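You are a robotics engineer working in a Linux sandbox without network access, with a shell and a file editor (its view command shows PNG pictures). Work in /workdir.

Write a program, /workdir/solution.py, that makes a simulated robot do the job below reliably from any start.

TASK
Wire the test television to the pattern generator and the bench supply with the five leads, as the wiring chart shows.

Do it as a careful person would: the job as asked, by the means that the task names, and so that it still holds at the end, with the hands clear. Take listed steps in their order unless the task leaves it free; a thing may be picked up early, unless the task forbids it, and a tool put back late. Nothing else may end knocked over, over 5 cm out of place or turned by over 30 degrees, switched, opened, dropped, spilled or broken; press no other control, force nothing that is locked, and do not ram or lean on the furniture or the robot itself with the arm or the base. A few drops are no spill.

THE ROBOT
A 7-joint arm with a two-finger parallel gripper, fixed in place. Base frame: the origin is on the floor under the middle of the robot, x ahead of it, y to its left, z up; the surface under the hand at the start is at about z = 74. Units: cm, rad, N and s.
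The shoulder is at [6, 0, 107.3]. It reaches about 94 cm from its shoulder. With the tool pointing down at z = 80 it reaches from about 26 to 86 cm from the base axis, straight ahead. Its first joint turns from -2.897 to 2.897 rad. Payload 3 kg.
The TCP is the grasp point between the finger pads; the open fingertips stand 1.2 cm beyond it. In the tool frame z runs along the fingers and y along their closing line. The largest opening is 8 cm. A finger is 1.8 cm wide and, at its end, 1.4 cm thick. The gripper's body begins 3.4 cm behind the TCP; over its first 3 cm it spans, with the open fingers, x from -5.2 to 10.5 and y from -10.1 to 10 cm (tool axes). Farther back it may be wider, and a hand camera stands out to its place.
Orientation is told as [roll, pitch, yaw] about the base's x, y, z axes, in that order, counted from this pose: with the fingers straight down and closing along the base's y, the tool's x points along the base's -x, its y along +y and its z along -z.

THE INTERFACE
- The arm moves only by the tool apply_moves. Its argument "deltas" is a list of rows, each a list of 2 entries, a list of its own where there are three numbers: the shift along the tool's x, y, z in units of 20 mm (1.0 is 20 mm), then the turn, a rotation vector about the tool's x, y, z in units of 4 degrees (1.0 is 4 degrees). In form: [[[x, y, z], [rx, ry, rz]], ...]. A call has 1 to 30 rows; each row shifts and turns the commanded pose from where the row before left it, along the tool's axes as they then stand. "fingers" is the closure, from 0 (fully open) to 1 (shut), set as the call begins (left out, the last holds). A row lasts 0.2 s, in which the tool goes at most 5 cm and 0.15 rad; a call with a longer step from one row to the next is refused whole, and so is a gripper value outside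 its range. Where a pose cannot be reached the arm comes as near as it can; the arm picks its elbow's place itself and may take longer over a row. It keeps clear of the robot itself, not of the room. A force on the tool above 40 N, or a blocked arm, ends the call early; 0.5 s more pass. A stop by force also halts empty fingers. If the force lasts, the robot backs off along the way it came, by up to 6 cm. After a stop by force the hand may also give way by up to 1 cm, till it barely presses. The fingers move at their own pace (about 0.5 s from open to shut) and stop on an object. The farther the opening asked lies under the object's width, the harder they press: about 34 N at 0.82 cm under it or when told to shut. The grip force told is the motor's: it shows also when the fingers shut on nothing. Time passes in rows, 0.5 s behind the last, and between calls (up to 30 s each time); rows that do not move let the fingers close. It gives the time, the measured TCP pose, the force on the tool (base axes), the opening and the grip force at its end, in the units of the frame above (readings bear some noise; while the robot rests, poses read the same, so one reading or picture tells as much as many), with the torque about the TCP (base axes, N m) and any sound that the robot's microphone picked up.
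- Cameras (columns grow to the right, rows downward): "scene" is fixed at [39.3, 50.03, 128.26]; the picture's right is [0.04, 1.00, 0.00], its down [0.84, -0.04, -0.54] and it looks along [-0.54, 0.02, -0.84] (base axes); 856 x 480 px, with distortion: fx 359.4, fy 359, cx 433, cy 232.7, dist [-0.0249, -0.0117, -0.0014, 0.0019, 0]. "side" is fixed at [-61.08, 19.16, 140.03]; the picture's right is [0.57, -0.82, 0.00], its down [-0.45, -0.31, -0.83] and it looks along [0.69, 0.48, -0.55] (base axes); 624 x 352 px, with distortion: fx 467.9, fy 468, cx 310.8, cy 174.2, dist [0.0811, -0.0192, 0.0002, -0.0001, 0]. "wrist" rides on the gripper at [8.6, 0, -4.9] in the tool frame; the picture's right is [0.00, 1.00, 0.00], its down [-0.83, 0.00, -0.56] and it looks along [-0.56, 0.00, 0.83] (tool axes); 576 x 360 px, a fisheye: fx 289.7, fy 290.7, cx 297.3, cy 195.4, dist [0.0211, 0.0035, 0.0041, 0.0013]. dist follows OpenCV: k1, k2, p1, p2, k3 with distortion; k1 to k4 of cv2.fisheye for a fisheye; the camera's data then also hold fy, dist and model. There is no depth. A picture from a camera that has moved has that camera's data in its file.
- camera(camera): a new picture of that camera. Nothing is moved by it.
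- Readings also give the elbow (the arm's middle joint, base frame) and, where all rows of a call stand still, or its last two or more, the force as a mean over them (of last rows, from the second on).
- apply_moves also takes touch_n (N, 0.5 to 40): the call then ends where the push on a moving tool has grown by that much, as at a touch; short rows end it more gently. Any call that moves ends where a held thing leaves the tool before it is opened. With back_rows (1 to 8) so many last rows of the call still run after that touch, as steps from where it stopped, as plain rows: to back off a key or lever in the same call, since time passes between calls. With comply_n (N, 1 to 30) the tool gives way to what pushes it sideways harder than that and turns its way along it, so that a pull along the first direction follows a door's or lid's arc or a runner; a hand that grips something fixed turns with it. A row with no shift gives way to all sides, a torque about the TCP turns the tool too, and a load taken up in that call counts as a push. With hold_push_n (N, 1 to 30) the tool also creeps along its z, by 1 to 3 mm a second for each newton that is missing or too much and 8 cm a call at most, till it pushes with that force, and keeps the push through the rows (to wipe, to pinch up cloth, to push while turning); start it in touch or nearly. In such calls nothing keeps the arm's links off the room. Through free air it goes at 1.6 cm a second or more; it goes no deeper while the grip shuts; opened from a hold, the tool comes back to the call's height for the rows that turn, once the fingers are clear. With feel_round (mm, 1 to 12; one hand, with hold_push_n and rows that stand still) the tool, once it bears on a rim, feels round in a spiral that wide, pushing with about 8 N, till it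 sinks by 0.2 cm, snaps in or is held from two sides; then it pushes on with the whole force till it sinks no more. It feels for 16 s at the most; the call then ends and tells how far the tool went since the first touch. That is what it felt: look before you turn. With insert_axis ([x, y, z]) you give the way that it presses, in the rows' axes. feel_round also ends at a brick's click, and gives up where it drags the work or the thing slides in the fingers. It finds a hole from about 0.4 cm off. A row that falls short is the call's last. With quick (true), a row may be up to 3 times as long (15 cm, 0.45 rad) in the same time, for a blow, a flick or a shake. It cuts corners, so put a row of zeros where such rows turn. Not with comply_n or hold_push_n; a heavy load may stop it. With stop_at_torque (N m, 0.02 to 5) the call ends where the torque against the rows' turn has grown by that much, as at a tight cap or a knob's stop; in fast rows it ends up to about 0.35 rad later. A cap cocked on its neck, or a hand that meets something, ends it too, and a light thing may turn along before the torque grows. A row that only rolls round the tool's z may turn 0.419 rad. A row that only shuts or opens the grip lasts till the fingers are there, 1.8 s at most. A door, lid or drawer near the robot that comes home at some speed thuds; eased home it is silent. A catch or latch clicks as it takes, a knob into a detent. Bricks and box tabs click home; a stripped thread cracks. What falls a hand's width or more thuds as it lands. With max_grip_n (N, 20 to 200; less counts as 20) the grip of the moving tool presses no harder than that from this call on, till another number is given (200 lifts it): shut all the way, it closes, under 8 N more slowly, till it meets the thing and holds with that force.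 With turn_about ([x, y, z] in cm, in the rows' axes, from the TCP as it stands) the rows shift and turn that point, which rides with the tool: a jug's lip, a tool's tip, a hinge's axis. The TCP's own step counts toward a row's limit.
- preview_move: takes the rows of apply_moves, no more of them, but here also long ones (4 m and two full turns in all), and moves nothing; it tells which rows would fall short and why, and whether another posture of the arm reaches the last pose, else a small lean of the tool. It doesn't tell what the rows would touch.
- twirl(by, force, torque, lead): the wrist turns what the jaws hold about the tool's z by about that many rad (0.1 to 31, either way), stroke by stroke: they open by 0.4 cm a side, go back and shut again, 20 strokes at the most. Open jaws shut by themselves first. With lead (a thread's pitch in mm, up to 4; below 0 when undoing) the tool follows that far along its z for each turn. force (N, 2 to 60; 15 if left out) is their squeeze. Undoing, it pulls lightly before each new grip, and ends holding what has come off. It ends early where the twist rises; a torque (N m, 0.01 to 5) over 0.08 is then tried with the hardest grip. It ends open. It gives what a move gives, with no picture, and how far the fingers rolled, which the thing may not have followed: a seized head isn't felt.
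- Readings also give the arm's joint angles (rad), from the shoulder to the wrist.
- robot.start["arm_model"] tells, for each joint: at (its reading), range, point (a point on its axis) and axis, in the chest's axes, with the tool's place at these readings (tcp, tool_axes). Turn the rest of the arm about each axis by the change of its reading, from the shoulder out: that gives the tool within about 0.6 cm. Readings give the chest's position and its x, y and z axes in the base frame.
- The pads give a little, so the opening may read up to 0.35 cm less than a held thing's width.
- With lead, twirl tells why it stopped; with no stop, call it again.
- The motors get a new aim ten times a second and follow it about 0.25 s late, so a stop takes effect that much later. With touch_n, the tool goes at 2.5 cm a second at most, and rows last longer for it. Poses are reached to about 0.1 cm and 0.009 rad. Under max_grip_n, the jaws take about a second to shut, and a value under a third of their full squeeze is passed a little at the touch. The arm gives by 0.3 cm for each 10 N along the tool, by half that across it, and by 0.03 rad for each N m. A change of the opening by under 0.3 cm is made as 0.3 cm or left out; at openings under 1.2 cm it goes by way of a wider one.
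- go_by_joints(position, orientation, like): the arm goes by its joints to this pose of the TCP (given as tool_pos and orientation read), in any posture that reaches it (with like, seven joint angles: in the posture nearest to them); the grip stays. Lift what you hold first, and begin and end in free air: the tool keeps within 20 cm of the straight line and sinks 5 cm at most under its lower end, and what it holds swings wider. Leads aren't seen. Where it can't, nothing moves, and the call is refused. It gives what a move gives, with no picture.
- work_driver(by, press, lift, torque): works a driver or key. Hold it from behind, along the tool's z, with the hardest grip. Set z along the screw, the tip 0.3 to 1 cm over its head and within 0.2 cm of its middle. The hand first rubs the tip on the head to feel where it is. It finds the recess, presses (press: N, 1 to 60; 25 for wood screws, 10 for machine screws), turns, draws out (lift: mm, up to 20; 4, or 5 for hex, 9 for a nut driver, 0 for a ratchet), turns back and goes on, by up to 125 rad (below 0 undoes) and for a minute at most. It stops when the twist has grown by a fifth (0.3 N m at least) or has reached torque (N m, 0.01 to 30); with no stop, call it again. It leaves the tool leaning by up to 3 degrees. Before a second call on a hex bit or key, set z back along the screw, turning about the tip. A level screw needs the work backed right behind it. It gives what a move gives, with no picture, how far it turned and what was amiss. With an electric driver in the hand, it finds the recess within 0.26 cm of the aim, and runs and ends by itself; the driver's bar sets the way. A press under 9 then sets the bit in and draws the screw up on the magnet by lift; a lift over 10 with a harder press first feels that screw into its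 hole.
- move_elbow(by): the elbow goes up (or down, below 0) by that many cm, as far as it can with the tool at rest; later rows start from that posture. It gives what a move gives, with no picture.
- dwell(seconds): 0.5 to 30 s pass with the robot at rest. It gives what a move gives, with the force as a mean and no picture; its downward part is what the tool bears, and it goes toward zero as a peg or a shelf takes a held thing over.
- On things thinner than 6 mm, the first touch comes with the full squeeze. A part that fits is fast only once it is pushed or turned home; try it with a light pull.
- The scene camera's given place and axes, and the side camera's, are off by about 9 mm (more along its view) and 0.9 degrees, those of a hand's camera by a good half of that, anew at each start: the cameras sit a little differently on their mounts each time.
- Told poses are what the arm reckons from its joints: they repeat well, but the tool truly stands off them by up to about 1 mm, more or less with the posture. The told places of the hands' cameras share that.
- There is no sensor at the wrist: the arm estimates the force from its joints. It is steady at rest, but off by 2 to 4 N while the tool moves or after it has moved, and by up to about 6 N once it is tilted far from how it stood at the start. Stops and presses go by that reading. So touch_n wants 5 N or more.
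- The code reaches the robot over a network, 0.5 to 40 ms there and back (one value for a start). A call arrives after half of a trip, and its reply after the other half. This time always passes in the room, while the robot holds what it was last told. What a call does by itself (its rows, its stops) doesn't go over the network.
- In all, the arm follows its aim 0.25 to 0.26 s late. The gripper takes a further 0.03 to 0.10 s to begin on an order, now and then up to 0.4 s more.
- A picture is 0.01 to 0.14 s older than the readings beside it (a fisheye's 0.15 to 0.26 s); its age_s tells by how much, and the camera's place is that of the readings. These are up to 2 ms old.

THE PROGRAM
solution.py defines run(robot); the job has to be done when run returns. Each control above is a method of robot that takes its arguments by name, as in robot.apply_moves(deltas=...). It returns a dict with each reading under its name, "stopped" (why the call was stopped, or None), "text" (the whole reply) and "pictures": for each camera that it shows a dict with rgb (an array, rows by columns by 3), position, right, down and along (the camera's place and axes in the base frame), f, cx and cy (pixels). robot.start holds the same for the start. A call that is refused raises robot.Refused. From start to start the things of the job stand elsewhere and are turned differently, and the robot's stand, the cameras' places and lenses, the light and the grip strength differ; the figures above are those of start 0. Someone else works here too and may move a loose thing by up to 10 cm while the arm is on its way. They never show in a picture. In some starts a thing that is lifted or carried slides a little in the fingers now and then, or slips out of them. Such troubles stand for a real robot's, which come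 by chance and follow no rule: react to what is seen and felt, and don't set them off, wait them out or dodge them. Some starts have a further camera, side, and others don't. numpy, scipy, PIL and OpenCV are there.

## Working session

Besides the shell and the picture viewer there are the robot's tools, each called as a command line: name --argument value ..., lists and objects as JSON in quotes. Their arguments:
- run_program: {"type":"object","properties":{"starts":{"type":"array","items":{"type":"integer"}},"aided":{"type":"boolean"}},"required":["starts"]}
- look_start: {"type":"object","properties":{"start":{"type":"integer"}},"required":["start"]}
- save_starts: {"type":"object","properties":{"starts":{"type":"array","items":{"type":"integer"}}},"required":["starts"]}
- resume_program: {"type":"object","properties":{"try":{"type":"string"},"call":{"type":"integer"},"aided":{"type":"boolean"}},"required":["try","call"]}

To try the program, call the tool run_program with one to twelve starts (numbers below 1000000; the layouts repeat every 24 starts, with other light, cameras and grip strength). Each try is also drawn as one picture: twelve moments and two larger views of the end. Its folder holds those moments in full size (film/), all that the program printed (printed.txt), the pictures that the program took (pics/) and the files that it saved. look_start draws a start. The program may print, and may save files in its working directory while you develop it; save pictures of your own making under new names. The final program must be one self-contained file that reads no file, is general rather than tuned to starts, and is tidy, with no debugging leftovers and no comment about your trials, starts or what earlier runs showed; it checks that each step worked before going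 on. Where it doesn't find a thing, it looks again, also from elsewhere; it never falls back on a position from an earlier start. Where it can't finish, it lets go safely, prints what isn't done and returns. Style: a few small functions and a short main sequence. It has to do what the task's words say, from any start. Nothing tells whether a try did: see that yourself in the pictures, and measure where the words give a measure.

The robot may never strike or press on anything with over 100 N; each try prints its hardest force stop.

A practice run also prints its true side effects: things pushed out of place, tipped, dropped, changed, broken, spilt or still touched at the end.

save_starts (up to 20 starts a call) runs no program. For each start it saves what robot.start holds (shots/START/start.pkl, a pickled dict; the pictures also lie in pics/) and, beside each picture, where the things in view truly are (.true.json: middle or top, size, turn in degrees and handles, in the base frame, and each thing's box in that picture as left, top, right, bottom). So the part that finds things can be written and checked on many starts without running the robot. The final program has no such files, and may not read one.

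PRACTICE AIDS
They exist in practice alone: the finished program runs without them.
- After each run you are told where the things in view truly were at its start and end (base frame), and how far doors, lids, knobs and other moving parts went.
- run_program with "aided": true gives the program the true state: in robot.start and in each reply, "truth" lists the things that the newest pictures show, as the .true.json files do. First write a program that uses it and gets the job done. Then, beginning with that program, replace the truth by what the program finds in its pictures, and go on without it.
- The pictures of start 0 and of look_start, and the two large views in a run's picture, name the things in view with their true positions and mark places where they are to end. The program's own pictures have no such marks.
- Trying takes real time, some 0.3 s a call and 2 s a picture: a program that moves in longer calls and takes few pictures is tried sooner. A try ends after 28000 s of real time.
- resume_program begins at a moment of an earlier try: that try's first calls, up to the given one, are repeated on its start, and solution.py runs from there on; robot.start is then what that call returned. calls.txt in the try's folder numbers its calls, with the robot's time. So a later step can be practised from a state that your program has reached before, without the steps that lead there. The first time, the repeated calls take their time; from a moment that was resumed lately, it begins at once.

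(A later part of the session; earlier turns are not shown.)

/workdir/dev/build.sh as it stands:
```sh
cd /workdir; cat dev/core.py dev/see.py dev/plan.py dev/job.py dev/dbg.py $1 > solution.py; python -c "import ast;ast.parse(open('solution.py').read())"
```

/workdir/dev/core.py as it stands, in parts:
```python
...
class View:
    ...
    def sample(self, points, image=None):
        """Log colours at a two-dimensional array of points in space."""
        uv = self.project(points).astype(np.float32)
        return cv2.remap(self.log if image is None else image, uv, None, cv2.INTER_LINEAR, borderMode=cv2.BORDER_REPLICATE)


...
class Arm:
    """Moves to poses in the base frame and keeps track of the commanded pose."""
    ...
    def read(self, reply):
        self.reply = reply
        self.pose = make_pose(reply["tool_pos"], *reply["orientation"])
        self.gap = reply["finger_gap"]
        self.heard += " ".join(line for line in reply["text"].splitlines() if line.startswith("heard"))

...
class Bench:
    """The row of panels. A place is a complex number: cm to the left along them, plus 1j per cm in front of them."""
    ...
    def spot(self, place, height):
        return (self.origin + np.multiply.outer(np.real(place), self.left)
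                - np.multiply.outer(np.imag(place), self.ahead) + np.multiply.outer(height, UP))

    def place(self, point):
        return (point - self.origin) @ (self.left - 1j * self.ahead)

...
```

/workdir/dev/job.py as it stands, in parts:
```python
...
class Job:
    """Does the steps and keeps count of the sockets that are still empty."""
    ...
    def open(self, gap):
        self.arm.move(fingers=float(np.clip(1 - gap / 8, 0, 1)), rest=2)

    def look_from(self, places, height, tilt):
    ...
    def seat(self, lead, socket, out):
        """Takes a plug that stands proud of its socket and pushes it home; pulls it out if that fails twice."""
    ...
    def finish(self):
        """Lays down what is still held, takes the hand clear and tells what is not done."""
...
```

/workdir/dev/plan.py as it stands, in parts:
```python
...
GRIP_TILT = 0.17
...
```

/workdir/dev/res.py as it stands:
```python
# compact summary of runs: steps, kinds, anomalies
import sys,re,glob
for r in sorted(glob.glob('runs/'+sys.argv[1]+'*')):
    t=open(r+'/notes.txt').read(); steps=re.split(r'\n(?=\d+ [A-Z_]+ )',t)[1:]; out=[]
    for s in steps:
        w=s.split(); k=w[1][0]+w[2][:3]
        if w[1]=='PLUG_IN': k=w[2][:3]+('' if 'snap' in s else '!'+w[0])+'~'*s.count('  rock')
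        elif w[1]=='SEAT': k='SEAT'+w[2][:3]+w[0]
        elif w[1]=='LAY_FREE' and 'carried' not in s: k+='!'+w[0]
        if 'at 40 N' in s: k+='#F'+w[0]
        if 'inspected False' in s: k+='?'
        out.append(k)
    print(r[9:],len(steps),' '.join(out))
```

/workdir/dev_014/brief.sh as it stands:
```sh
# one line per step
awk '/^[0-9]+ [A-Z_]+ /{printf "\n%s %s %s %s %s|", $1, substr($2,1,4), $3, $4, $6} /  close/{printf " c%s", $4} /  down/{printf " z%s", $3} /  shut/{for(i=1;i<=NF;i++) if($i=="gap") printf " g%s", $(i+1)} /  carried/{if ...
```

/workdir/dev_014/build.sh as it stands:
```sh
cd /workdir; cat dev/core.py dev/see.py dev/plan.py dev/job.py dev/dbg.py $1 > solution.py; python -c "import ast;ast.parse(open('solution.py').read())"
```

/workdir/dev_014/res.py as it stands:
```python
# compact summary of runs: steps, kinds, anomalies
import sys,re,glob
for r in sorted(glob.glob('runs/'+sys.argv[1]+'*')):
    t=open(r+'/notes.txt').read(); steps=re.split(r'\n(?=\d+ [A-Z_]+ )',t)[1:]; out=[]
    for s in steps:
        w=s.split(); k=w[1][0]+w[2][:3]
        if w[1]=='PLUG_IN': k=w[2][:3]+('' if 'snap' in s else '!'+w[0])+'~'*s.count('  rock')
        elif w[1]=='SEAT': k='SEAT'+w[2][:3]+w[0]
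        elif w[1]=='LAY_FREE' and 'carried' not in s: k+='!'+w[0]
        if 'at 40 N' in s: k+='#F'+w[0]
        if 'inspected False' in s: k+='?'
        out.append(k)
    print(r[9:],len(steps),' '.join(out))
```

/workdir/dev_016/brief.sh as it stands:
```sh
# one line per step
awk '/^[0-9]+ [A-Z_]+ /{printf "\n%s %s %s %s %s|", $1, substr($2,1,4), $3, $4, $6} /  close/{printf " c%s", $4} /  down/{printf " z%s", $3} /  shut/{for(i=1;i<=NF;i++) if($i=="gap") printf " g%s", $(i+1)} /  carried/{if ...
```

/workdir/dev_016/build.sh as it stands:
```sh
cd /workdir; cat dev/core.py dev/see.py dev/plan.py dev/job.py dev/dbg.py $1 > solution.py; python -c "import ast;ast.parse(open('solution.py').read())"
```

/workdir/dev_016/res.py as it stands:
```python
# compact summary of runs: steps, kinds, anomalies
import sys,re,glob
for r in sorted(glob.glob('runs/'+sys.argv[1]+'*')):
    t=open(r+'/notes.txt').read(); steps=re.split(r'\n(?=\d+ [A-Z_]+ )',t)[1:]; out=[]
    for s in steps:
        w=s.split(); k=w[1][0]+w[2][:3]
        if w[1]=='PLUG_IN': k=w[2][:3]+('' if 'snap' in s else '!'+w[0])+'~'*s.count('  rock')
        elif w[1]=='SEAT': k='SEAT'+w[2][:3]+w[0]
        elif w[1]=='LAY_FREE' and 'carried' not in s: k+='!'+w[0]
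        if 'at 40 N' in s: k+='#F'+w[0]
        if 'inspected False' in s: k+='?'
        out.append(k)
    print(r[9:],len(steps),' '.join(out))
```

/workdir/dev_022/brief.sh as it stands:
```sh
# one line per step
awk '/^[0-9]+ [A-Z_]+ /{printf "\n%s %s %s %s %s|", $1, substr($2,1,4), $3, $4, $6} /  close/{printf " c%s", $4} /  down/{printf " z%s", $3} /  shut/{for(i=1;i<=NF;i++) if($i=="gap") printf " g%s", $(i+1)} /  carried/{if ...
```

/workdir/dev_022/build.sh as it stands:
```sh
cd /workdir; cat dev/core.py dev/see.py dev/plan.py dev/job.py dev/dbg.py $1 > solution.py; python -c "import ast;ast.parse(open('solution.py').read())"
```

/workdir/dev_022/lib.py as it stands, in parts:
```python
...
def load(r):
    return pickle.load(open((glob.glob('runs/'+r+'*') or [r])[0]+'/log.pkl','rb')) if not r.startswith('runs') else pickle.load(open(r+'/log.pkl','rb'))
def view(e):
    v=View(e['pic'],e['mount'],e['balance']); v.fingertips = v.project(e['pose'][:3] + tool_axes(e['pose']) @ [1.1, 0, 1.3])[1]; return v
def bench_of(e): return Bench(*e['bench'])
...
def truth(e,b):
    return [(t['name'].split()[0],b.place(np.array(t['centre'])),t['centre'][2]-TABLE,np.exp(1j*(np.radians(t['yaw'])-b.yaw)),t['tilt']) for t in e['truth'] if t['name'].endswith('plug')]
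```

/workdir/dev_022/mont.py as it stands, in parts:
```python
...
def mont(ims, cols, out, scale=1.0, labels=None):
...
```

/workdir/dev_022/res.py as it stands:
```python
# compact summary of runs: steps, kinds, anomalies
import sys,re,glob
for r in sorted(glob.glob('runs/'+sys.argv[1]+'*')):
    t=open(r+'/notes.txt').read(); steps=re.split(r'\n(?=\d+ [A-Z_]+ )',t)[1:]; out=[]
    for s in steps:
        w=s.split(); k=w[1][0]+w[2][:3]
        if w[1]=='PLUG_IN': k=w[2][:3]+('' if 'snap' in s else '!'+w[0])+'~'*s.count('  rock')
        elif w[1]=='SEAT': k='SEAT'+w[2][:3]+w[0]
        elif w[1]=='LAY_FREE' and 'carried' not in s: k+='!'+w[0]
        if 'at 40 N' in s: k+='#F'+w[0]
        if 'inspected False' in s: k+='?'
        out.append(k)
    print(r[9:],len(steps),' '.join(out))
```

run_program --starts '[108,109,110,111,112,113,114,115,116,117,118,119]'

```text
start 108: the program ran to its end; ended at 687 s after 427 calls; force stops 0; side effects: none; picture: runs/028_start108/film.png
truly, at the start (base frame, cm): blue power lead middle [58.6, -4.7, 74.3]; blue power plug middle [56.0, 20.6, 74.6], turned 6.0 degrees; blue power plug middle [61.5, -30.0, 74.6], turned -174.0 degrees; black digital lead middle [67.7, -2.7, 74.3]; black digital plug middle [66.9, 22.7, 74.6], turned 2.0 degrees; black digital plug middle [68.5, -28.2, 74.6], turned -178.0 degrees; yellow video lead middle [50.5, -1.2, 74.3]; yellow video plug middle [49.5, 24.3, 74.6], turned 14.0 degrees; yellow video plug middle [51.6, -26.7, 74.6], turned -169.0 degrees; white audio lead middle [65.6, -16.7, 74.3]; white audio plug middle [64.0, 8.9, 74.6], turned 4.0 degrees; white audio plug middle [67.4, -42.4, 74.6], turned -176.0 degrees; red audio lead middle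 [49.8, -3.6, 74.4]; red audio plug middle [46.1, 21.3, 74.6], turned -2.0 degrees; red audio plug middle [55.7, -28.4, 74.6], turned -170.0 degrees; white spacer middle [54.7, 28.1, 74.6], turned 90.0 degrees
truly, at the end (base frame, cm): blue power lead middle [61.7, -2.2, 75.9]; blue power plug middle [71.7, 14.3, 78.5], turned -90.0 degrees; blue power plug middle [71.6, -16.4, 78.6], turned -90.0 degrees; black digital lead middle [62.0, -7.1, 75.8]; black digital plug middle [71.6, 6.9, 78.5], turned -90.0 degrees; black digital plug middle [71.6, -23.8, 78.5], turned -90.0 degrees; yellow video lead middle [60.1, -13.9, 75.9]; yellow video plug middle [71.9, -0.5, 78.5], turned -90.0 degrees; yellow video plug middle [71.9, -27.5, 78.5], turned -90.0 degrees; white audio lead middle [60.6, -17.3, 76.3]; white audio plug middle [71.9, -4.2, 78.5], turned 90.0 degrees; white audio plug middle [71.9, -31.2, 78.5], turned 90.0 degrees; red audio lead middle [60.3, -20.1, 76.0]; red audio plug middle [71.9, -7.9, 78.5], turned -90.0 degrees; red audio plug middle [71.9, -34.9, 78.5], turned -90.0 degrees
steps 21

start 109: the program ran to its end; ended at 723 s after 426 calls; force stops 0; side effects: none; picture: runs/028_start109/film.png
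truly, at the start (base frame, cm): blue power lead middle [50.3, 41.7, 74.3]; blue power plug middle [31.9, 59.4, 74.6], turned 46.0 degrees; blue power plug middle [68.7, 24.2, 74.6], turned -134.0 degrees; black digital lead middle [52.9, 47.0, 74.3]; black digital plug middle [33.7, 63.7, 74.6], turned 49.0 degrees; black digital plug middle [72.1, 30.3, 74.6], turned -131.0 degrees; yellow video lead middle [37.3, 39.9, 74.3]; yellow video plug middle [17.4, 56.2, 74.6], turned 51.0 degrees; yellow video plug middle [57.0, 23.5, 74.6], turned -131.0 degrees; white audio lead middle [63.1, 45.0, 74.3]; white audio plug middle [44.5, 62.7, 74.6], turned 47.0 degrees; white audio plug middle [81.9, 27.4, 74.6], turned -133.0 degrees; red audio lead middle [45.4, 37.5, 74.3]; red audio plug middle [28.0, 56.4, 74.6], turned 43.0 degrees; red audio plug middle [63.0, 18.7, 74.6], turned -138.0 degrees
truly, at the end (base frame, cm): blue power lead middle [45.9, 48.3, 76.5]; blue power plug middle [40.6, 67.9, 78.5], turned -44.0 degrees; blue power plug middle [62.3, 46.1, 78.5], turned -45.0 degrees; black digital lead middle [50.2, 43.6, 75.9]; black digital plug middle [45.8, 62.6, 78.5], turned -45.0 degrees; black digital plug middle [67.5, 40.9, 78.5], turned -45.0 degrees; yellow video lead middle [51.2, 41.9, 76.2]; yellow video plug middle [51.2, 57.6, 78.5], turned -45.0 degrees; yellow video plug middle [70.3, 38.5, 78.5], turned -46.0 degrees; white audio lead middle [54.6, 37.8, 75.9]; white audio plug middle [53.8, 54.9, 78.5], turned -45.0 degrees; white audio plug middle [72.9, 35.8, 78.5], turned -45.0 degrees; red audio lead middle [57.2, 35.0, 76.1]; red audio plug middle [56.4, 52.3, 78.5], turned -45.0 degrees; red audio plug middle [75.5, 33.2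, 78.5], turned -45.0 degrees
steps 22

start 110: the program ran to its end; ended at 1495 s after 693 calls; force stops 1, the hardest at 44 N; side effects: none; picture: runs/028_start110/film.png
truly, at the start (base frame, cm): blue power lead middle [60.5, -7.4, 74.3]; blue power plug middle [59.5, 18.0, 74.6], turned 3.0 degrees; blue power plug middle [61.8, -32.9, 74.6], turned -177.0 degrees; black digital lead middle [67.5, -8.8, 74.3]; black digital plug middle [66.7, 16.6, 74.6], turned 2.0 degrees; black digital plug middle [68.2, -34.3, 74.6], turned -178.0 degrees; yellow video lead middle [52.0, -3.7, 74.3]; yellow video plug middle [50.1, 21.9, 74.6], turned 4.0 degrees; yellow video plug middle [53.8, -29.4, 74.6], turned -176.0 degrees; white audio lead middle [64.2, -18.2, 74.3]; white audio plug middle [64.3, 7.5, 74.6], turned 0.0 degrees; white audio plug middle [64.3, -43.9, 74.6], turned 180.0 degrees; red audio lead middle [51.1, -13.0, 74.3]; red audio plug middle [48.8, 12.6, 74.6], turned 5.0 degrees; red audio plug middle [53.6, -38.5, 74.6], turned -175.0 degrees; white spacer middle [54.7, 23.1, 74.6], turned 90.0 degrees
truly, at the end (base frame, cm): blue power lead middle [61.8, -7.6, 75.8]; blue power plug middle [71.7, 9.3, 78.5], turned -89.0 degrees; blue power plug middle [71.6, -21.4, 78.6], turned -93.0 degrees; black digital lead middle [61.2, -14.1, 76.3]; black digital plug middle [71.6, 1.9, 78.4], turned -90.0 degrees; black digital plug middle [71.6, -28.8, 78.5], turned -91.0 degrees; yellow video lead middle [60.6, -17.6, 76.0]; yellow video plug middle [71.9, -5.5, 78.5], turned -90.0 degrees; yellow video plug middle [71.9, -32.5, 78.5], turned -90.0 degrees; white audio lead middle [60.9, -21.1, 76.2]; white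 audio plug middle [71.9, -9.2, 78.5], turned 90.0 degrees; white audio plug middle [71.9, -36.2, 78.5], turned 90.0 degrees; red audio lead middle [60.7, -24.5, 75.9]; red audio plug middle [71.9, -12.9, 78.5], turned -90.0 degrees; red audio plug middle [71.9, -39.9, 78.5], turned -90.0 degrees
steps 29

start 111: the program ran to its end; ended at 584 s after 363 calls; force stops 0; side effects: none; picture: runs/028_start111/film.png
truly, at the start (base frame, cm): blue power lead middle [58.4, -11.7, 74.3]; blue power plug middle [58.1, 13.8, 74.6], turned 1.0 degrees; blue power plug middle [59.0, -37.1, 74.6], turned -179.0 degrees; black digital lead middle [67.7, -17.5, 74.3]; black digital plug middle [68.1, 7.9, 74.6], turned -1.0 degrees; black digital plug middle [67.3, -43.0, 74.6], turned 179.0 degrees; yellow video lead middle [48.0, -12.0, 74.3]; yellow video plug middle [45.4, 13.5, 74.6], turned 6.0 degrees; yellow video plug middle [50.5, -37.6, 74.6], turned -174.0 degrees; white audio lead middle [63.4, -17.0, 74.3]; white audio plug middle [63.3, 8.7, 74.6], turned 0.0 degrees; white audio plug middle [63.7, -42.7, 74.6], turned -180.0 degrees; red audio lead middle [55.1, -20.0, 74.3]; red audio plug middle [56.6, 5.7, 74.6], turned -3.0 degrees; red audio plug middle [53.8, -45.7, 74.6], turned 177.0 degrees
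truly, at the end (base frame, cm): blue power lead middle [61.3, -7.2, 75.9]; blue power plug middle [71.7, 9.4, 78.5], turned -90.0 degrees; blue power plug middle [71.7, -21.4, 78.5], turned -88.0 degrees; black digital lead middle [61.1, -14.2, 75.8]; black digital plug middle [71.6, 1.9, 78.6], turned -89.0 degrees; black digital plug middle [71.6, -28.8, 78.5], turned -90.0 degrees; yellow video lead middle [61.1, -17.0, 76.6]; yellow video plug middle [71.9, -5.5, 78.5], turned -90.0 degrees; yellow video plug middle [71.9, -32.5, 78.5], turned -90.0 degrees; white audio lead middle [60.2, -22.6, 75.9]; white audio plug middle [71.9, -9.2, 78.5], turned -90.0 degrees; white audio plug middle [71.9, -36.2, 78.5], turned -90.0 degrees; red audio lead middle [60.7, -24.0, 76.3]; red audio plug middle [71.9, -12.9, 78.5], turned -90.0 degrees; red audio plug middle [71.9, -39.9, 78.5], turned -90.0 degrees
steps 18

start 112: the program ran to its end; ended at 580 s after 356 calls; force stops 1, the hardest at 40 N; side effects: none; picture: runs/028_start112/film.png
truly, at the start (base frame, cm): blue power lead middle [59.9, -8.6, 74.3]; blue power plug middle [59.7, 16.9, 74.6], turned 1.0 degrees; blue power plug middle [60.4, -34.0, 74.6], turned -179.0 degrees; black digital lead middle [66.5, -5.0, 74.3]; black digital plug middle [66.2, 20.5, 74.6], turned 1.0 degrees; black digital plug middle [66.9, -30.4, 74.6], turned -179.0 degrees; yellow video lead middle [48.3, -5.9, 74.3]; yellow video plug middle [47.4, 19.8, 74.6], turned 2.0 degrees; yellow video plug middle [49.2, -31.5, 74.6], turned -178.0 degrees; white audio lead middle [70.4, -20.9, 74.3]; white audio plug middle [70.0, 4.8, 74.6], turned 1.0 degrees; white audio plug middle [71.1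, -46.6, 74.6], turned -179.0 degrees; red audio lead middle [54.7, -11.9, 74.3]; red audio plug middle [54.0, 13.8, 74.6], turned 2.0 degrees; red audio plug middle [55.6, -37.6, 74.6], turned -178.0 degrees
truly, at the end (base frame, cm): blue power lead middle [61.2, -3.2, 76.4]; blue power plug middle [71.7, 14.3, 78.5], turned -88.0 degrees; blue power plug middle [71.6, -16.5, 78.4], turned -89.0 degrees; black digital lead middle [61.2, -9.6, 75.9]; black digital plug middle [71.6, 6.9, 78.6], turned -89.0 degrees; black digital plug middle [71.6, -23.8, 78.5], turned -90.0 degrees; yellow video lead middle [60.9, -13.4, 76.6]; yellow video plug middle [71.9, -0.5, 78.5], turned -90.0 degrees; yellow video plug middle [71.9, -27.5, 78.5], turned -90.0 degrees; white audio lead middle [60.9, -16.4, 75.8]; white audio plug middle [71.9, -4.2, 78.5], turned -90.0 degrees; white audio plug middle [71.9, -31.2, 78.5], turned -90.0 degrees; red audio lead middle [60.5, -19.5, 76.1]; red audio plug middle [71.9, -7.9, 78.5], turned -90.0 degrees; red audio plug middle [71.9, -34.9, 78.5], turned -90.0 degrees
steps 17

start 113: the program ran to its end; ended at 671 s after 402 calls; force stops 0; side effects: none; picture: runs/028_start113/film.png
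truly, at the start (base frame, cm): blue power lead middle [60.6, -8.0, 74.3]; blue power plug middle [60.3, 17.5, 74.6], turned 1.0 degrees; blue power plug middle [61.1, -33.4, 74.6], turned -179.0 degrees; black digital lead middle [68.3, -14.1, 74.3]; black digital plug middle [69.0, 11.3, 74.6], turned -1.0 degrees; black digital plug middle [67.6, -39.6, 74.6], turned 178.0 degrees; yellow video lead middle [50.9, -13.7, 74.3]; yellow video plug middle [52.8, 11.9, 74.6], turned -4.0 degrees; yellow video plug middle [49.0, -39.3, 74.6], turned 176.0 degrees; white audio lead middle [70.1, -24.7, 74.3]; white audio plug middle [69.9, 1.0, 74.6], turned 2.0 degrees; white audio plug middle [70.5, -50.4, 74.6], turned -179.0 degrees; red audio lead middle [56.1, -18.1, 74.3]; red audio plug middle [57.3, 7.6, 74.6], turned -2.0 degrees; red audio plug middle [55.2, -43.8, 74.6], turned 178.0 degrees
truly, at the end (base frame, cm): blue power lead middle [60.9, -6.2, 76.2]; blue power plug middle [71.7, 9.3, 78.5], turned -90.0 degrees; blue power plug middle [71.7, -21.4, 78.6], turned -90.0 degrees; black digital lead middle [61.7, -13.9, 75.7]; black digital plug middle [71.6, 1.9, 78.5], turned -90.0 degrees; black digital plug middle [71.6, -28.8, 78.6], turned -90.0 degrees; yellow video lead middle [60.2, -17.9, 76.0]; yellow video plug middle [71.9, -5.5, 78.5], turned -90.0 degrees; yellow video plug middle [71.9, -32.5, 78.5], turned -90.0 degrees; white audio lead middle [63.2, -21.8, 75.8]; white audio plug middle [71.9, -9.2, 78.5], turned -90.0 degrees; white audio plug middle [71.9, -36.2, 78.5], turned -90.0 degrees; red audio lead middle [61.1, -24.4, 76.2]; red audio plug middle [71.9, -12.9, 78.5], turned -90.0 degrees; red audio plug middle [71.9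, -39.9, 78.5], turned -90.0 degrees
steps 20

start 114: the program ran to its end; ended at 584 s after 349 calls; force stops 0; side effects: none; picture: runs/028_start114/film.png
truly, at the start (base frame, cm): blue power lead middle [61.1, -16.0, 74.3]; blue power plug middle [61.8, 9.4, 74.6], turned -1.0 degrees; blue power plug middle [60.6, -41.5, 74.6], turned 179.0 degrees; black digital lead middle [67.0, -12.9, 74.3]; black digital plug middle [66.8, 12.6, 74.6], turned 1.0 degrees; black digital plug middle [67.3, -38.3, 74.6], turned -179.0 degrees; yellow video lead middle [51.1, -15.6, 74.3]; yellow video plug middle [50.9, 9.8, 74.7], turned 0.0 degrees; yellow video plug middle [48.8, -40.7, 74.7], turned -173.0 degrees; white audio lead middle [64.2, -23.2, 74.3]; white audio plug middle [64.3, 2.5, 74.6], turned 0.0 degrees; white audio plug middle [64.3, -48.9, 74.6], turned 180.0 degrees; red audio lead middle [50.2, -20.2, 74.4]; red audio plug middle [42.4, 4.2, 74.6], turned 15.0 degrees; red audio plug middle [56.2, -44.9, 74.6], turned -171.0 degrees
truly, at the end (base frame, cm): blue power lead middle [61.1, -11.8, 75.9]; blue power plug middle [71.7, 4.3, 78.5], turned -90.0 degrees; blue power plug middle [71.7, -26.4, 78.5], turned -90.0 degrees; black digital lead middle [61.2, -18.9, 75.9]; black digital plug middle [71.6, -3.1, 78.5], turned -90.0 degrees; black digital plug middle [71.6, -33.8, 78.5], turned -90.0 degrees; yellow video lead middle [60.4, -22.6, 76.1]; yellow video plug middle [71.9, -10.5, 78.5], turned -90.0 degrees; yellow video plug middle [71.9, -37.5, 78.5], turned -90.0 degrees; white audio lead middle [60.3, -27.8, 76.0]; white audio plug middle [71.9, -14.2, 78.5], turned -90.0 degrees; white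 audio plug middle [71.9, -41.2, 78.5], turned -90.0 degrees; red audio lead middle [60.6, -29.2, 76.1]; red audio plug middle [71.9, -17.9, 78.5], turned -90.0 degrees; red audio plug middle [71.9, -44.9, 78.5], turned -90.0 degrees
steps 17

start 115: the program ran to its end; ended at 618 s after 380 calls; force stops 0; side effects: none; picture: runs/028_start115/film.png
truly, at the start (base frame, cm): blue power lead middle [52.2, 40.3, 74.3]; blue power plug middle [33.5, 57.7, 74.6], turned 47.0 degrees; blue power plug middle [71.0, 23.2, 74.6], turned -133.0 degrees; black digital lead middle [58.3, 44.4, 74.3]; black digital plug middle [41.2, 63.2, 74.6], turned 42.0 degrees; black digital plug middle [75.4, 25.5, 74.6], turned -138.0 degrees; yellow video lead middle [45.7, 29.1, 74.3]; yellow video plug middle [25.5, 45.0, 74.6], turned 52.0 degrees; yellow video plug middle [65.9, 13.2, 74.6], turned -128.0 degrees; white audio lead middle [65.7, 32.7, 74.3]; white audio plug middle [48.6, 51.9, 74.6], turned 42.0 degrees; white audio plug middle [83.0, 13.7, 74.6], turned -138.0 degrees; red audio lead middle [52.7, 33.1, 74.3]; red audio plug middle [33.4, 50.1, 74.6], turned 49.0 degrees; red audio plug middle [72.2, 16.4, 74.6], turned -131.0 degrees
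truly, at the end (base frame, cm): blue power lead middle [51.1, 42.4, 75.9]; blue power plug middle [47.6, 60.8, 78.5], turned -45.0 degrees; blue power plug middle [69.3, 39.1, 78.6], turned -46.0 degrees; black digital lead middle [55.8, 37.4, 75.9]; black digital plug middle [52.9, 55.5, 78.5], turned -45.0 degrees; black digital plug middle [74.5, 33.8, 78.5], turned -45.0 degrees; yellow video lead middle [59.7, 32.1, 75.9]; yellow video plug middle [58.3, 50.5, 78.5], turned -45.0 degrees; yellow video plug middle [77.4, 31.4, 78.5], turned -44.0 degrees; white audio lead middle [62.1, 30.1, 75.9]; white audio plug middle [60.9, 47.9, 78.5], turned -45.0 degrees; white audio plug middle [80.0, 28.8, 78.5], turned -45.0 degrees; red audio lead middle [63.5, 32.1, 76.3]; red audio plug middle [63.5, 45.3, 78.5], turned -46.0 degrees; red audio plug middle [82.6, 26.2, 78.5], turned -45.0 degrees
steps 18

start 116: the program ran to its end; ended at 586 s after 343 calls; force stops 0; side effects: none; picture: runs/028_start116/film.png
truly, at the start (base frame, cm): blue power lead middle [61.6, -0.5, 74.3]; blue power plug middle [62.5, 25.0, 74.6], turned -2.0 degrees; blue power plug middle [61.0, -25.9, 74.6], turned 178.0 degrees; black digital lead middle [68.3, -2.7, 74.3]; black digital plug middle [67.8, 22.8, 74.6], turned 1.0 degrees; black digital plug middle [68.8, -28.1, 74.6], turned -179.0 degrees; yellow video lead middle [47.9, 6.1, 74.3]; yellow video plug middle [45.2, 31.6, 74.6], turned 6.0 degrees; yellow video plug middle [50.5, -19.5, 74.6], turned -174.0 degrees; white audio lead middle [64.2, -8.2, 74.3]; white audio plug middle [64.3, 17.5, 74.6], turned 0.0 degrees; white audio plug middle [64.3, -33.9, 74.6], turned 180.0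 degrees; red audio lead middle [51.8, -3.3, 74.3]; red audio plug middle [48.2, 22.2, 74.6], turned 8.0 degrees; red audio plug middle [55.7, -28.7, 74.6], turned -172.0 degrees; wiring chart middle [92.7, 14.3, 90.4], turned -89.0 degrees
truly, at the end (base frame, cm): blue power lead middle [61.1, 3.5, 76.1]; blue power plug middle [71.7, 19.3, 78.5], turned -90.0 degrees; blue power plug middle [71.7, -11.4, 78.5], turned -90.0 degrees; black digital lead middle [61.2, -4.8, 76.1]; black digital plug middle [71.6, 11.9, 78.5], turned -90.0 degrees; black digital plug middle [71.6, -18.8, 78.5], turned -90.0 degrees; yellow video lead middle [60.1, -8.0, 76.0]; yellow video plug middle [71.9, 4.5, 78.5], turned -90.0 degrees; yellow video plug middle [71.9, -22.5, 78.5], turned -90.0 degrees; white audio lead middle [60.9, -11.6, 75.9]; white audio plug middle [71.9, 0.8, 78.5], turned -90.0 degrees; white audio plug middle [71.9, -26.2, 78.5], turned -90.0 degrees; red audio lead middle [60.4, -15.1, 76.0]; red audio plug middle [71.9, -2.9, 78.5], turned -90.0 degrees; red audio plug middle [71.9, -29.9, 78.5], turned -90.0 degrees
steps 17

start 117: the program ran to its end; ended at 613 s after 377 calls; force stops 0; side effects: none; picture: runs/028_start117/film.png
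truly, at the start (base frame, cm): blue power lead middle [56.1, 36.3, 74.3]; blue power plug middle [38.6, 54.8, 74.6], turned 44.0 degrees; blue power plug middle [73.8, 18.0, 74.6], turned -136.0 degrees; black digital lead middle [53.7, 50.0, 74.3]; black digital plug middle [34.6, 66.7, 74.6], turned 47.0 degrees; black digital plug middle [73.2, 33.5, 74.7], turned -134.0 degrees; yellow video lead middle [41.3, 36.9, 74.3]; yellow video plug middle [23.9, 55.8, 74.6], turned 43.0 degrees; yellow video plug middle [58.7, 18.0, 74.6], turned -137.0 degrees; white audio lead middle [66.9, 37.9, 74.3]; white audio plug middle [49.8, 57.0, 74.6], turned 42.0 degrees; white audio plug middle [84.2, 18.8, 74.6], turned -138.0 degrees; red audio lead middle [46.1, 40.0, 74.3]; red audio plug middle [27.8, 58.0, 74.6], turned 46.0 degrees; red audio plug middle [64.6, 22.2, 74.6], turned -134.0 degrees
truly, at the end (base frame, cm): blue power lead middle [47.9, 46.0, 75.8]; blue power plug middle [44.1, 64.3, 78.5], turned -45.0 degrees; blue power plug middle [65.8, 42.6, 78.5], turned -45.0 degrees; black digital lead middle [52.8, 40.5, 76.0]; black digital plug middle [49.3, 59.1, 78.5], turned -45.0 degrees; black digital plug middle [71.0, 37.4, 78.5], turned -45.0 degrees; yellow video lead middle [55.4, 37.1, 76.0]; yellow video plug middle [54.7, 54.0, 78.5], turned -45.0 degrees; yellow video plug middle [73.8, 34.9, 78.5], turned -45.0 degrees; white audio lead middle [60.9, 32.7, 75.8]; white audio plug middle [57.3, 51.4, 78.5], turned -45.0 degrees; white audio plug middle [76.4, 32.3, 78.5], turned -45.0 degrees; red audio lead middle [60.4, 32.1, 76.1]; red audio plug middle [60.0, 48.8, 78.5], turned -45.0 degrees; red audio plug middle [79.1, 29.7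, 78.5], turned -45.0 degrees
steps 19

start 118: the program ran to its end; ended at 618 s after 383 calls; force stops 0; side effects: none; picture: runs/028_start118/film.png
truly, at the start (base frame, cm): blue power lead middle [59.6, -5.6, 74.4]; blue power plug middle [57.8, 19.6, 74.6], turned 1.0 degrees; blue power plug middle [68.5, -27.6, 75.3], turned -132.0 degrees; black digital lead middle [67.0, -6.5, 74.3]; black digital plug middle [65.0, 18.8, 74.6], turned 5.0 degrees; black digital plug middle [69.1, -31.9, 74.7], turned -176.0 degrees; yellow video lead middle [48.0, -8.0, 74.3]; yellow video plug middle [46.1, 17.6, 74.6], turned 4.0 degrees; yellow video plug middle [49.9, -33.6, 74.6], turned -176.0 degrees; white audio lead middle [65.7, -18.9, 74.3]; white audio plug middle [63.4, 6.7, 74.6], turned 5.0 degrees; white audio plug middle [68.3, -44.5, 74.6], turned -175.0 degrees; red audio lead middle [58.1, -15.4, 74.4]; red audio plug middle [56.2, 9.9, 74.6], turned -2.0 degrees; red audio plug middle [59.5, -40.7, 74.6], turned -177.0 degrees
truly, at the end (base frame, cm): blue power lead middle [62.4, -4.5, 76.7]; blue power plug middle [71.5, 14.3, 78.5], turned 82.0 degrees; blue power plug middle [71.7, -16.4, 78.5], turned 90.0 degrees; black digital lead middle [61.1, -7.6, 76.0]; black digital plug middle [71.6, 6.9, 78.5], turned -90.0 degrees; black digital plug middle [71.6, -23.8, 78.5], turned -90.0 degrees; yellow video lead middle [60.2, -15.6, 76.0]; yellow video plug middle [71.9, -0.5, 78.5], turned -90.0 degrees; yellow video plug middle [71.9, -27.5, 78.5], turned -90.0 degrees; white audio lead middle [61.2, -17.8, 75.8]; white audio plug middle [71.9, -4.2, 78.5], turned -90.0 degrees; white audio plug middle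 [71.9, -31.2, 78.5], turned -90.0 degrees; red audio lead middle [61.7, -17.8, 75.9]; red audio plug middle [71.9, -7.9, 78.5], turned -90.0 degrees; red audio plug middle [71.9, -34.9, 78.5], turned -90.0 degrees
steps 19

start 119: the program ran to its end; ended at 523 s after 306 calls; force stops 0; side effects: none; picture: runs/028_start119/film.png
truly, at the start (base frame, cm): blue power lead middle [52.5, 40.4, 74.3]; blue power plug middle [35.1, 59.0, 74.6], turned 43.0 degrees; blue power plug middle [70.1, 22.0, 74.6], turned -137.0 degrees; black digital lead middle [63.6, 41.3, 74.3]; black digital plug middle [44.0, 57.6, 74.6], turned 50.0 degrees; black digital plug middle [83.1, 25.0, 74.6], turned -130.0 degrees; yellow video lead middle [46.9, 31.8, 74.3]; yellow video plug middle [33.3, 53.7, 74.6], turned 31.0 degrees; yellow video plug middle [60.3, 9.9, 74.6], turned -147.0 degrees; white audio lead middle [64.6, 33.7, 74.3]; white audio plug middle [45.5, 51.0, 74.6], turned 48.0 degrees; white audio plug middle [83.8, 16.7, 74.6], turned -132.0 degrees; red audio lead middle [46.0, 29.9, 74.4]; red audio plug middle [28.0, 48.1, 74.6], turned 44.0 degrees; red audio plug middle [64.6, 12.2, 74.6], turned -136.0 degrees; white spacer middle [25.9, 58.5, 74.6], turned 135.0 degrees
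truly, at the end (base frame, cm): blue power lead middle [51.2, 42.1, 75.9]; blue power plug middle [47.6, 60.8, 78.5], turned -45.0 degrees; blue power plug middle [69.4, 39.1, 78.5], turned -45.0 degrees; black digital lead middle [57.4, 36.2, 76.1]; black digital plug middle [52.9, 55.5, 78.6], turned -44.0 degrees; black digital plug middle [74.5, 33.8, 78.5], turned -45.0 degrees; yellow video lead middle [59.6, 32.6, 76.2]; yellow video plug middle [58.3, 50.5, 78.5], turned -45.0 degrees; yellow video plug middle [77.4, 31.4, 78.5], turned -45.0 degrees; white audio lead middle [61.3, 30.8, 76.1]; white audio plug middle [60.9, 47.9, 78.5], turned 135.0 degrees; white audio plug middle [80.0, 28.8, 78.5], turned 135.0 degrees; red audio lead middle [64.1, 27.8, 76.2]; red audio plug middle [63.5, 45.2, 78.5], turned -45.0 degrees; red audio plug middle [82.6, 26.2, 78.5], turned -45.0 degrees
steps 15
```

```bash
cd /workdir; python dev/res.py 028
```

```text
start108 21 Rbla Rwhi Rwhi Lblu Rbla red whi yel blu Lwhi bla Lwhi Lred Lyel Lyel Lblu blu bla red yel whi
start109 22 Rbla Lred Lred Rwhi Rbla Rwhi Lblu Lblu blu Rwhi yel red Lwhi bla whi red Rwhi yel Lbla whi blu bla
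start110 29 Rwhi Rbla Lblu Rbla Lred Lbla Rwhi Lwhi whi yel blu red Lblu Rbla blu!52~~~~~ bla blu!60~~~~~ blu!64~~~~~ blu!68~~ Lblu Lwhi yel bla whi red blu!94~~ Lblu blu!103 blu~~~~~
start111 18 Rwhi Lwhi Rbla Rbla red Rbla bla yel whi yel Lblu Rbla bla blu Lwhi blu whi red
start112 17 Rbla Rbla#F13 Rwhi Rwhi blu Rbla yel Lblu bla whi yel red red Lbla whi blu bla
start113 20 Rbla Rbla Rwhi Lblu Lyel Lred Lwhi Rwhi red whi yel bla blu Lred bla Lwhi blu whi yel red
start114 17 Rwhi Rbla Lblu Rbla red yel bla Lwhi blu Rbla yel~ bla whi Lwhi whi blu red
start115 18 Rwhi Rbla Lblu Lred Rbla whi yel red blu bla Lwhi Rbla Lwhi blu bla red whi yel
start116 17 Lblu Rbla Lblu Rbla blu yel red bla!33 Lwhi bla whi whi yel red Rbla bla blu
start117 19 Rbla Rwhi Rbla Rwhi red blu Lbla whi yel bla Lyel Lred Lwhi Lwhi blu bla yel whi red
start118 19 Rbla Rwhi Rbla yel Rbla Lwhi Rblu Lblu red blu Lbla whi!41 whi bla blu bla yel red whi
start119 15 Rwhi Rbla Rbla Rbla red yel Lwhi blu yel whi bla whi red bla blu
```

```bash
cd /workdir; sh dev/brief.sh runs/028_start110 | sed -n '12,$p' | cut -c1-230; grep "likeness blue" runs/028_start118/notes.txt; sh dev/brief.sh runs/028_start118 | grep -E "blue|41 " | cut -c1-200; python - <<'E'
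exec(open('dev/lib.py').read())
ims=[];labs=[]
L=pickle.load(open('runs/028_start110/log.pkl','rb'))
for i,e in enumerate(L):
    if e['tag'] in('check_plug','plug_in') and i in (52,53,60,61,64,65,68,69,96,97,98,99,100,107,108,109,110,111,112):
        ims.append(cv2.resize(np.uint8(np.clip(e['pic']['rgb'][80:360,200:400,::-1]*1.6,0,255)),None,fx=1.2,fy=1.2,interpolation=cv2.INTER_CUBIC)); labs.append(f"{i} {e['tag']}")
L=pickle.load(open('runs/028_start118/log.pkl','rb'))
for e in L[-2:]:
    b=bench_of(e); v=view(e)
    if b.place(v.eye).real>0:
        pl=13-1j+np.arange(0,12,0.05)+1j*np.arange(0,16.8,0.05)[:,None]; ims.append(np.clip(v.sample(b.spot(pl,4.5),v.picture['rgb'])[...,::-1]*1.5,0,255).astype(np.uint8)[:336,:240]); labs.append('118 end')
mont(ims,6,'v/m.png',1,labs)
E
```

```text
39 PLUG blue (24.2+18.1j) (-0.3+0j)| c0.99 z1.62 g1.15 SNAP (-0.06-0.22j)
43 PLUG red (21.8+24.4j) (-0.3-0j)| c0.99 z1.59 g1.15 SNAP (-0.02-0j)
47 LAY_ blue (-26+11.6j) (-0.3+0j)| c0.97 z1.62 g1.15
50 RAKE black (-23.9+5.3j) (-3.8+1j)| z1.86
52 PLUG blue (-15+29.5j) (-0.3+0j)| c0.98 z1.81 g1.15 (-0+0.59j) (-0.01+0.58j) R0.08 (-0.03+0.7j) R-0.08 (-0+0.56j) (-0.02+0.54j) R0.16 (0.12+0.83j) R0.25 (-0.13+0.97j) R0.33 (0.12+1.11j)
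56 PLUG black (20+30.4j) (-0.3-0j)| c0.96 z1.69 g2.01 (-0.01+0.46j) SNAP (-0.03+0.09j)
60 PLUG blue (-13.5+29j) (-0.3+0j)| c0.79 z1.67 g1.21 (0.13+0.88j) R0.08 (-0.02+0.97j) R-0.08 (0.27+0.73j) R0.16 (1.01+1.08j) R0.25 (1.07+1.23j) R0.33 (0.91+1.29j)
64 PLUG blue (-16.2+27.1j) (-0.3+0j)| c0.88 z1.58 g1.21 (-0.14+0.6j) (-0.15+0.51j) R0.08 (0.04+0.61j) (0.04+0.58j) R-0.08 (0.05+0.38j) (0.02+0.28j) R0.16 (0.06+0.69j) (0.04+0.6j) R0.25 (0.12+0.76j) R0.33 (0.01+0.8j)
68 PLUG blue (-13.6+28.8j) (-0.3-0j)| c0.89 z1.83 g1.21 (0.09+0.95j) R0.08 (0.09+0.97j) R-0.08 (0.39+0.62j) (0.17-0.4j)
72 LAY_ blue (-17.7+27.5j) (-0.3+0j)| c0.91 z1.64 g1.18
75 LAY_ white (-35.6+20.2j) (-0.3-0j)| c0.98 z1.72 g1.15
78 PLUG yellow (-21.5+19.8j) (-0.3+0j)| c0.97 z1.98 g1.15 SNAP (-0-0.16j)
82 PLUG black (-27.7+13.1j) (-0.3+0j)| c0.94 z1.59 g2.01 SNAP (-0+0.07j)
86 PLUG white (-31.1+30.7j) (-0.3+0j)| c0.98 z1.83 g1.12 SNAP (-0.02-0.23j)
90 PLUG red (-30.7+25.3j) (-0.3+0j)| c0.98 z1.65 g1.15 SNAP (-0.07+0.05j)
94 PLUG blue (-15.7+29.2j) (-0.3+1.2j)| c0.89 z1.68 g1.21 (-0.05+1.21j) R0.08 (0.24+1.28j) R-0.08 (0.19-0.69j) (0.16-0.69j)
100 LAY_ blue (-19+22.8j) (-0.3-0j)| c0.98 z1.48 g1.15
103 PLUG blue (-18.1+24.1j) (-0.8-0j)| c0.7 z1.88 g1.18 (-0.22+0.51j) (-0.27-0.6j)
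107 PLUG blue (-15.8+24.6j) (-0+0.6j)| c0.92 z1.72 g1.18 (-0.09+0.97j) R0.08 (-0.08+1.11j) R-0.08 (0.05+0.93j) R0.16 (0.06+1.17j) R0.25 (0.01+1.08j) R0.33 SNAP (0.05+0.63j)
   likeness blue 0.96 0.3
   likeness blue 0.01 1.4
   likeness blue 0.97 0.3
   likeness blue 0.01 1.4
   likeness blue 0.93 0.3
   likeness blue 0.97 0.1
26 RAKE blue (-25.3+8.8j) (-3.6+1j)| z2.01
28 LAY_ blue (24+15.4j) (-4.3+0j)| z1.39 g0.21
34 PLUG blue (21.3+24.6j) (-0.3+0j)| c0.99 z1.54 g1.16 SNAP (-0.03-0.01j)
41 PLUG white (9.4+10.6j) (-0.3+0j)| c0.84 z2.78 g0.0
54 PLUG blue (-20.8+11.4j) (-0.3+0j)| c0.97 z1.77 g1.16 SNAP (0.01-0.28j)
```

View /workdir/v/m.png

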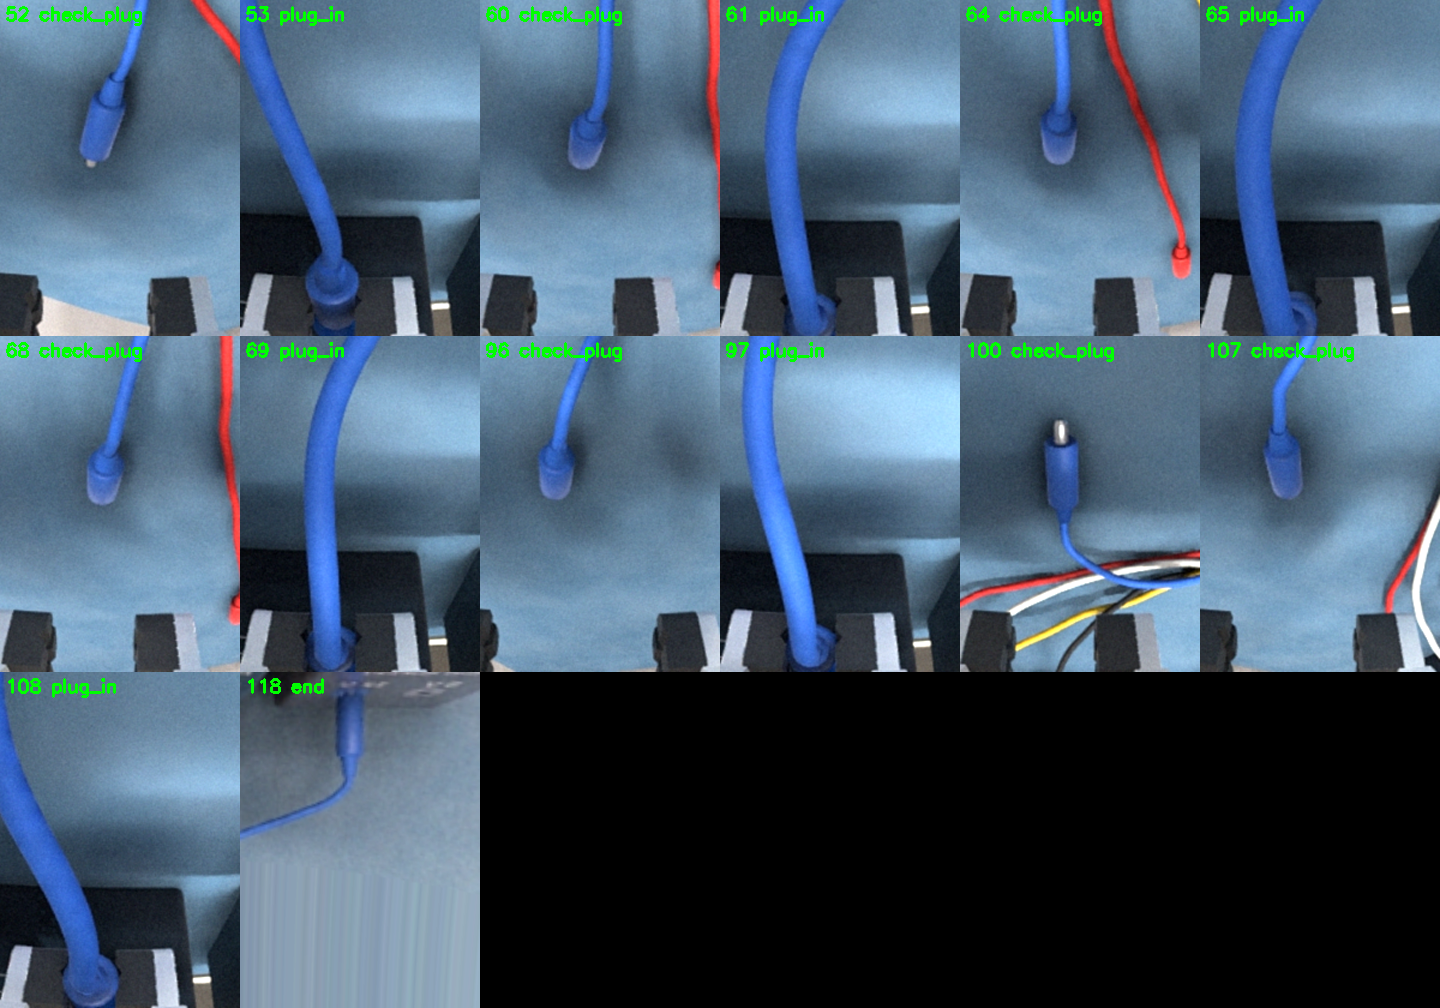

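```bash
cd /workdir && ls runs/028_start118 runs/028_start118/film | head -40; python - <<'E'
exec(open('dev/lib.py').read())
L=pickle.load(open('runs/028_start118/log.pkl','rb'))
ims=[];labs=[]
for i,e in enumerate(L):
    if e['tag']=='look_down' and i>=35 and b_ok(e) if False else e['tag']=='look_down' and i>=35:
        b=bench_of(e); v=view(e)
        if b.place(v.eye).real>0:
            pl=12-1j+np.arange(0,12,0.05)+1j*np.arange(0,12,0.05)[:,None]; ims.append(np.clip(v.sample(b.spot(pl,4.5),v.picture['rgb'])[...,::-1]*1.5,0,255).astype(np.uint8)); labs.append(i)
mont(ims[:12],6,'v/m.png',1,labs[:12])
E
```

```text
runs/028_start118:
calls.txt
film
film.png
log.pkl
notes.txt
pics
printed.txt
solution.py

runs/028_start118/film:
00_0s.png
01_24s.png
02_60s.png
03_85s.png
04_110s.png
05_139s.png
06_199s.png
07_250s.png
08_317s.png
09_398s.png
10_550s.png
11_618s.png
```

View /workdir/v/m.png

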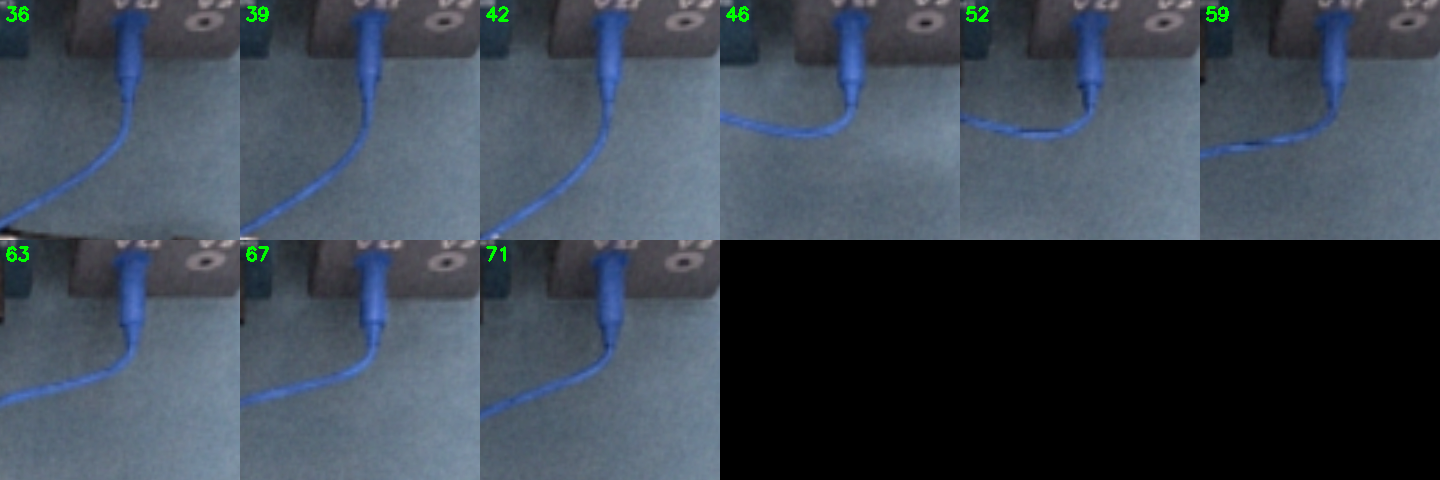

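```bash
cd /workdir
python - <<'E'
import pickle
L=pickle.load(open('runs/028_start118/log.pkl','rb')); print(len(L),[e['tag'] for e in L[-4:]])
E
tail -4 runs/028_start118/calls.txt
cat > dev/e9.py <<'E'

def main(robot):
    e=pickle.load(open('/workdir/runs/028_start118/log.pkl','rb'))[-1]
    arm=Arm(robot); arm.mount=e['mount']; arm.balance=e['balance']; job=Job(arm,Bench(*e['bench'])); TRACK.append(job); job.empty=e['empty']
    P=[15,0,-16,-27]
    for h,d in ((15,0),(15,-2),(19,0)):
        job.look_from([complex(s,d) for s in P],h,0.0)
    job.seat('blue',('supply',0),0.2)
    job.look_from([complex(s,0) for s in P],15,0.0)
    job.finish()
E
sh dev/build.sh dev/e9.py
```

```text
76 ['check_plug', 'plug_in', 'inspect', 'inspect']
380 614.2 s apply_moves
381 614.3 s camera
382 615.0 s apply_moves
383 618.0 s apply_moves
```

resume_program --try "028_start118" --call 381 --aided true

```text
start 118: the program ran to its end; ended at 681 s after 48 calls; force stops 0; side effects: none; picture: runs/029_start118/film.png
truly, at the start (base frame, cm): blue power lead middle [59.6, -5.6, 74.4]; blue power plug middle [57.8, 19.6, 74.6], turned 1.0 degrees; blue power plug middle [68.5, -27.6, 75.3], turned -132.0 degrees; black digital lead middle [67.0, -6.5, 74.3]; black digital plug middle [65.0, 18.8, 74.6], turned 5.0 degrees; black digital plug middle [69.1, -31.9, 74.7], turned -176.0 degrees; yellow video lead middle [48.0, -8.0, 74.3]; yellow video plug middle [46.1, 17.6, 74.6], turned 4.0 degrees; yellow video plug middle [49.9, -33.6, 74.6], turned -176.0 degrees; white audio lead middle [65.7, -18.9, 74.3]; white audio plug middle [63.4, 6.7, 74.6], turned 5.0 degrees; white audio plug middle [68.3, -44.5, 74.6], turned -175.0 degrees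; red audio lead middle [58.1, -15.4, 74.4]; red audio plug middle [56.2, 9.9, 74.6], turned -2.0 degrees; red audio plug middle [59.5, -40.7, 74.6], turned -177.0 degrees
truly, at the end (base frame, cm): blue power lead middle [62.4, -4.4, 76.7]; blue power plug middle [71.7, 14.4, 78.5], turned 81.0 degrees; blue power plug middle [71.7, -16.4, 78.5], turned 90.0 degrees; black digital lead middle [61.1, -7.6, 76.0]; black digital plug middle [71.6, 6.9, 78.5], turned -90.0 degrees; black digital plug middle [71.6, -23.8, 78.5], turned -90.0 degrees; yellow video lead middle [60.2, -15.6, 76.0]; yellow video plug middle [71.9, -0.5, 78.5], turned -90.0 degrees; yellow video plug middle [71.9, -27.5, 78.5], turned -90.0 degrees; white audio lead middle [61.2, -17.8, 75.8]; white audio plug middle [71.9, -4.2, 78.5], turned -90.0 degrees; white audio plug middle [71.9, -31.2, 78.5], turned -90.0 degrees; red audio lead middle [61.7, -17.8, 75.9]; red audio plug middle [71.9, -7.9, 78.5], turned -90.0 degrees; red audio plug middle [71.9, -34.9, 78.5], turned -90.0 degrees
```

```bash
cd /workdir && cut -c1-150 runs/029_start118/notes.txt; python - <<'E'
exec(open('dev/lib.py').read())
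L=pickle.load(open('runs/029_start118/log.pkl','rb'))
for i in (0,len(L)-1):
    e=L[i]; b=bench_of(e); print([(t[0],np.round(t[1],2),round(t[2],2),t[4]) for t in truth(e,b) if t[0]=='blue'])
mont([np.uint8(np.clip(e['pic']['rgb'][...,::-1]*1.4,0,255)) for e in L[:8]],4,'v/m.png',0.68)
E
```

```text
  down (18.5+1.9j) 5.33 F [ 0 -1 -1] gap 2.19 
  shut (18.6+1.9j) 5.31 F [ 0  1 -1] gap 1.16 
  feel (18.6+1.7j) 5.31 F [-2 -3 -2] gap 1.16 
  short (0.1-0.07j)
  more (18.6+1.6j) 5.32 F [-4 -2  0] gap 1.16 row 11: F changed by as much as was ask
  short (0.09-0.12j)
[('blue', np.complex128(18.63+1.63j), 4.5, 91), ('blue', np.complex128(-12.07+1.57j), 4.5, 90)]
[('blue', np.complex128(18.73+1.43j), 4.5, 91), ('blue', np.complex128(-12.07+1.57j), 4.5, 90)]
```

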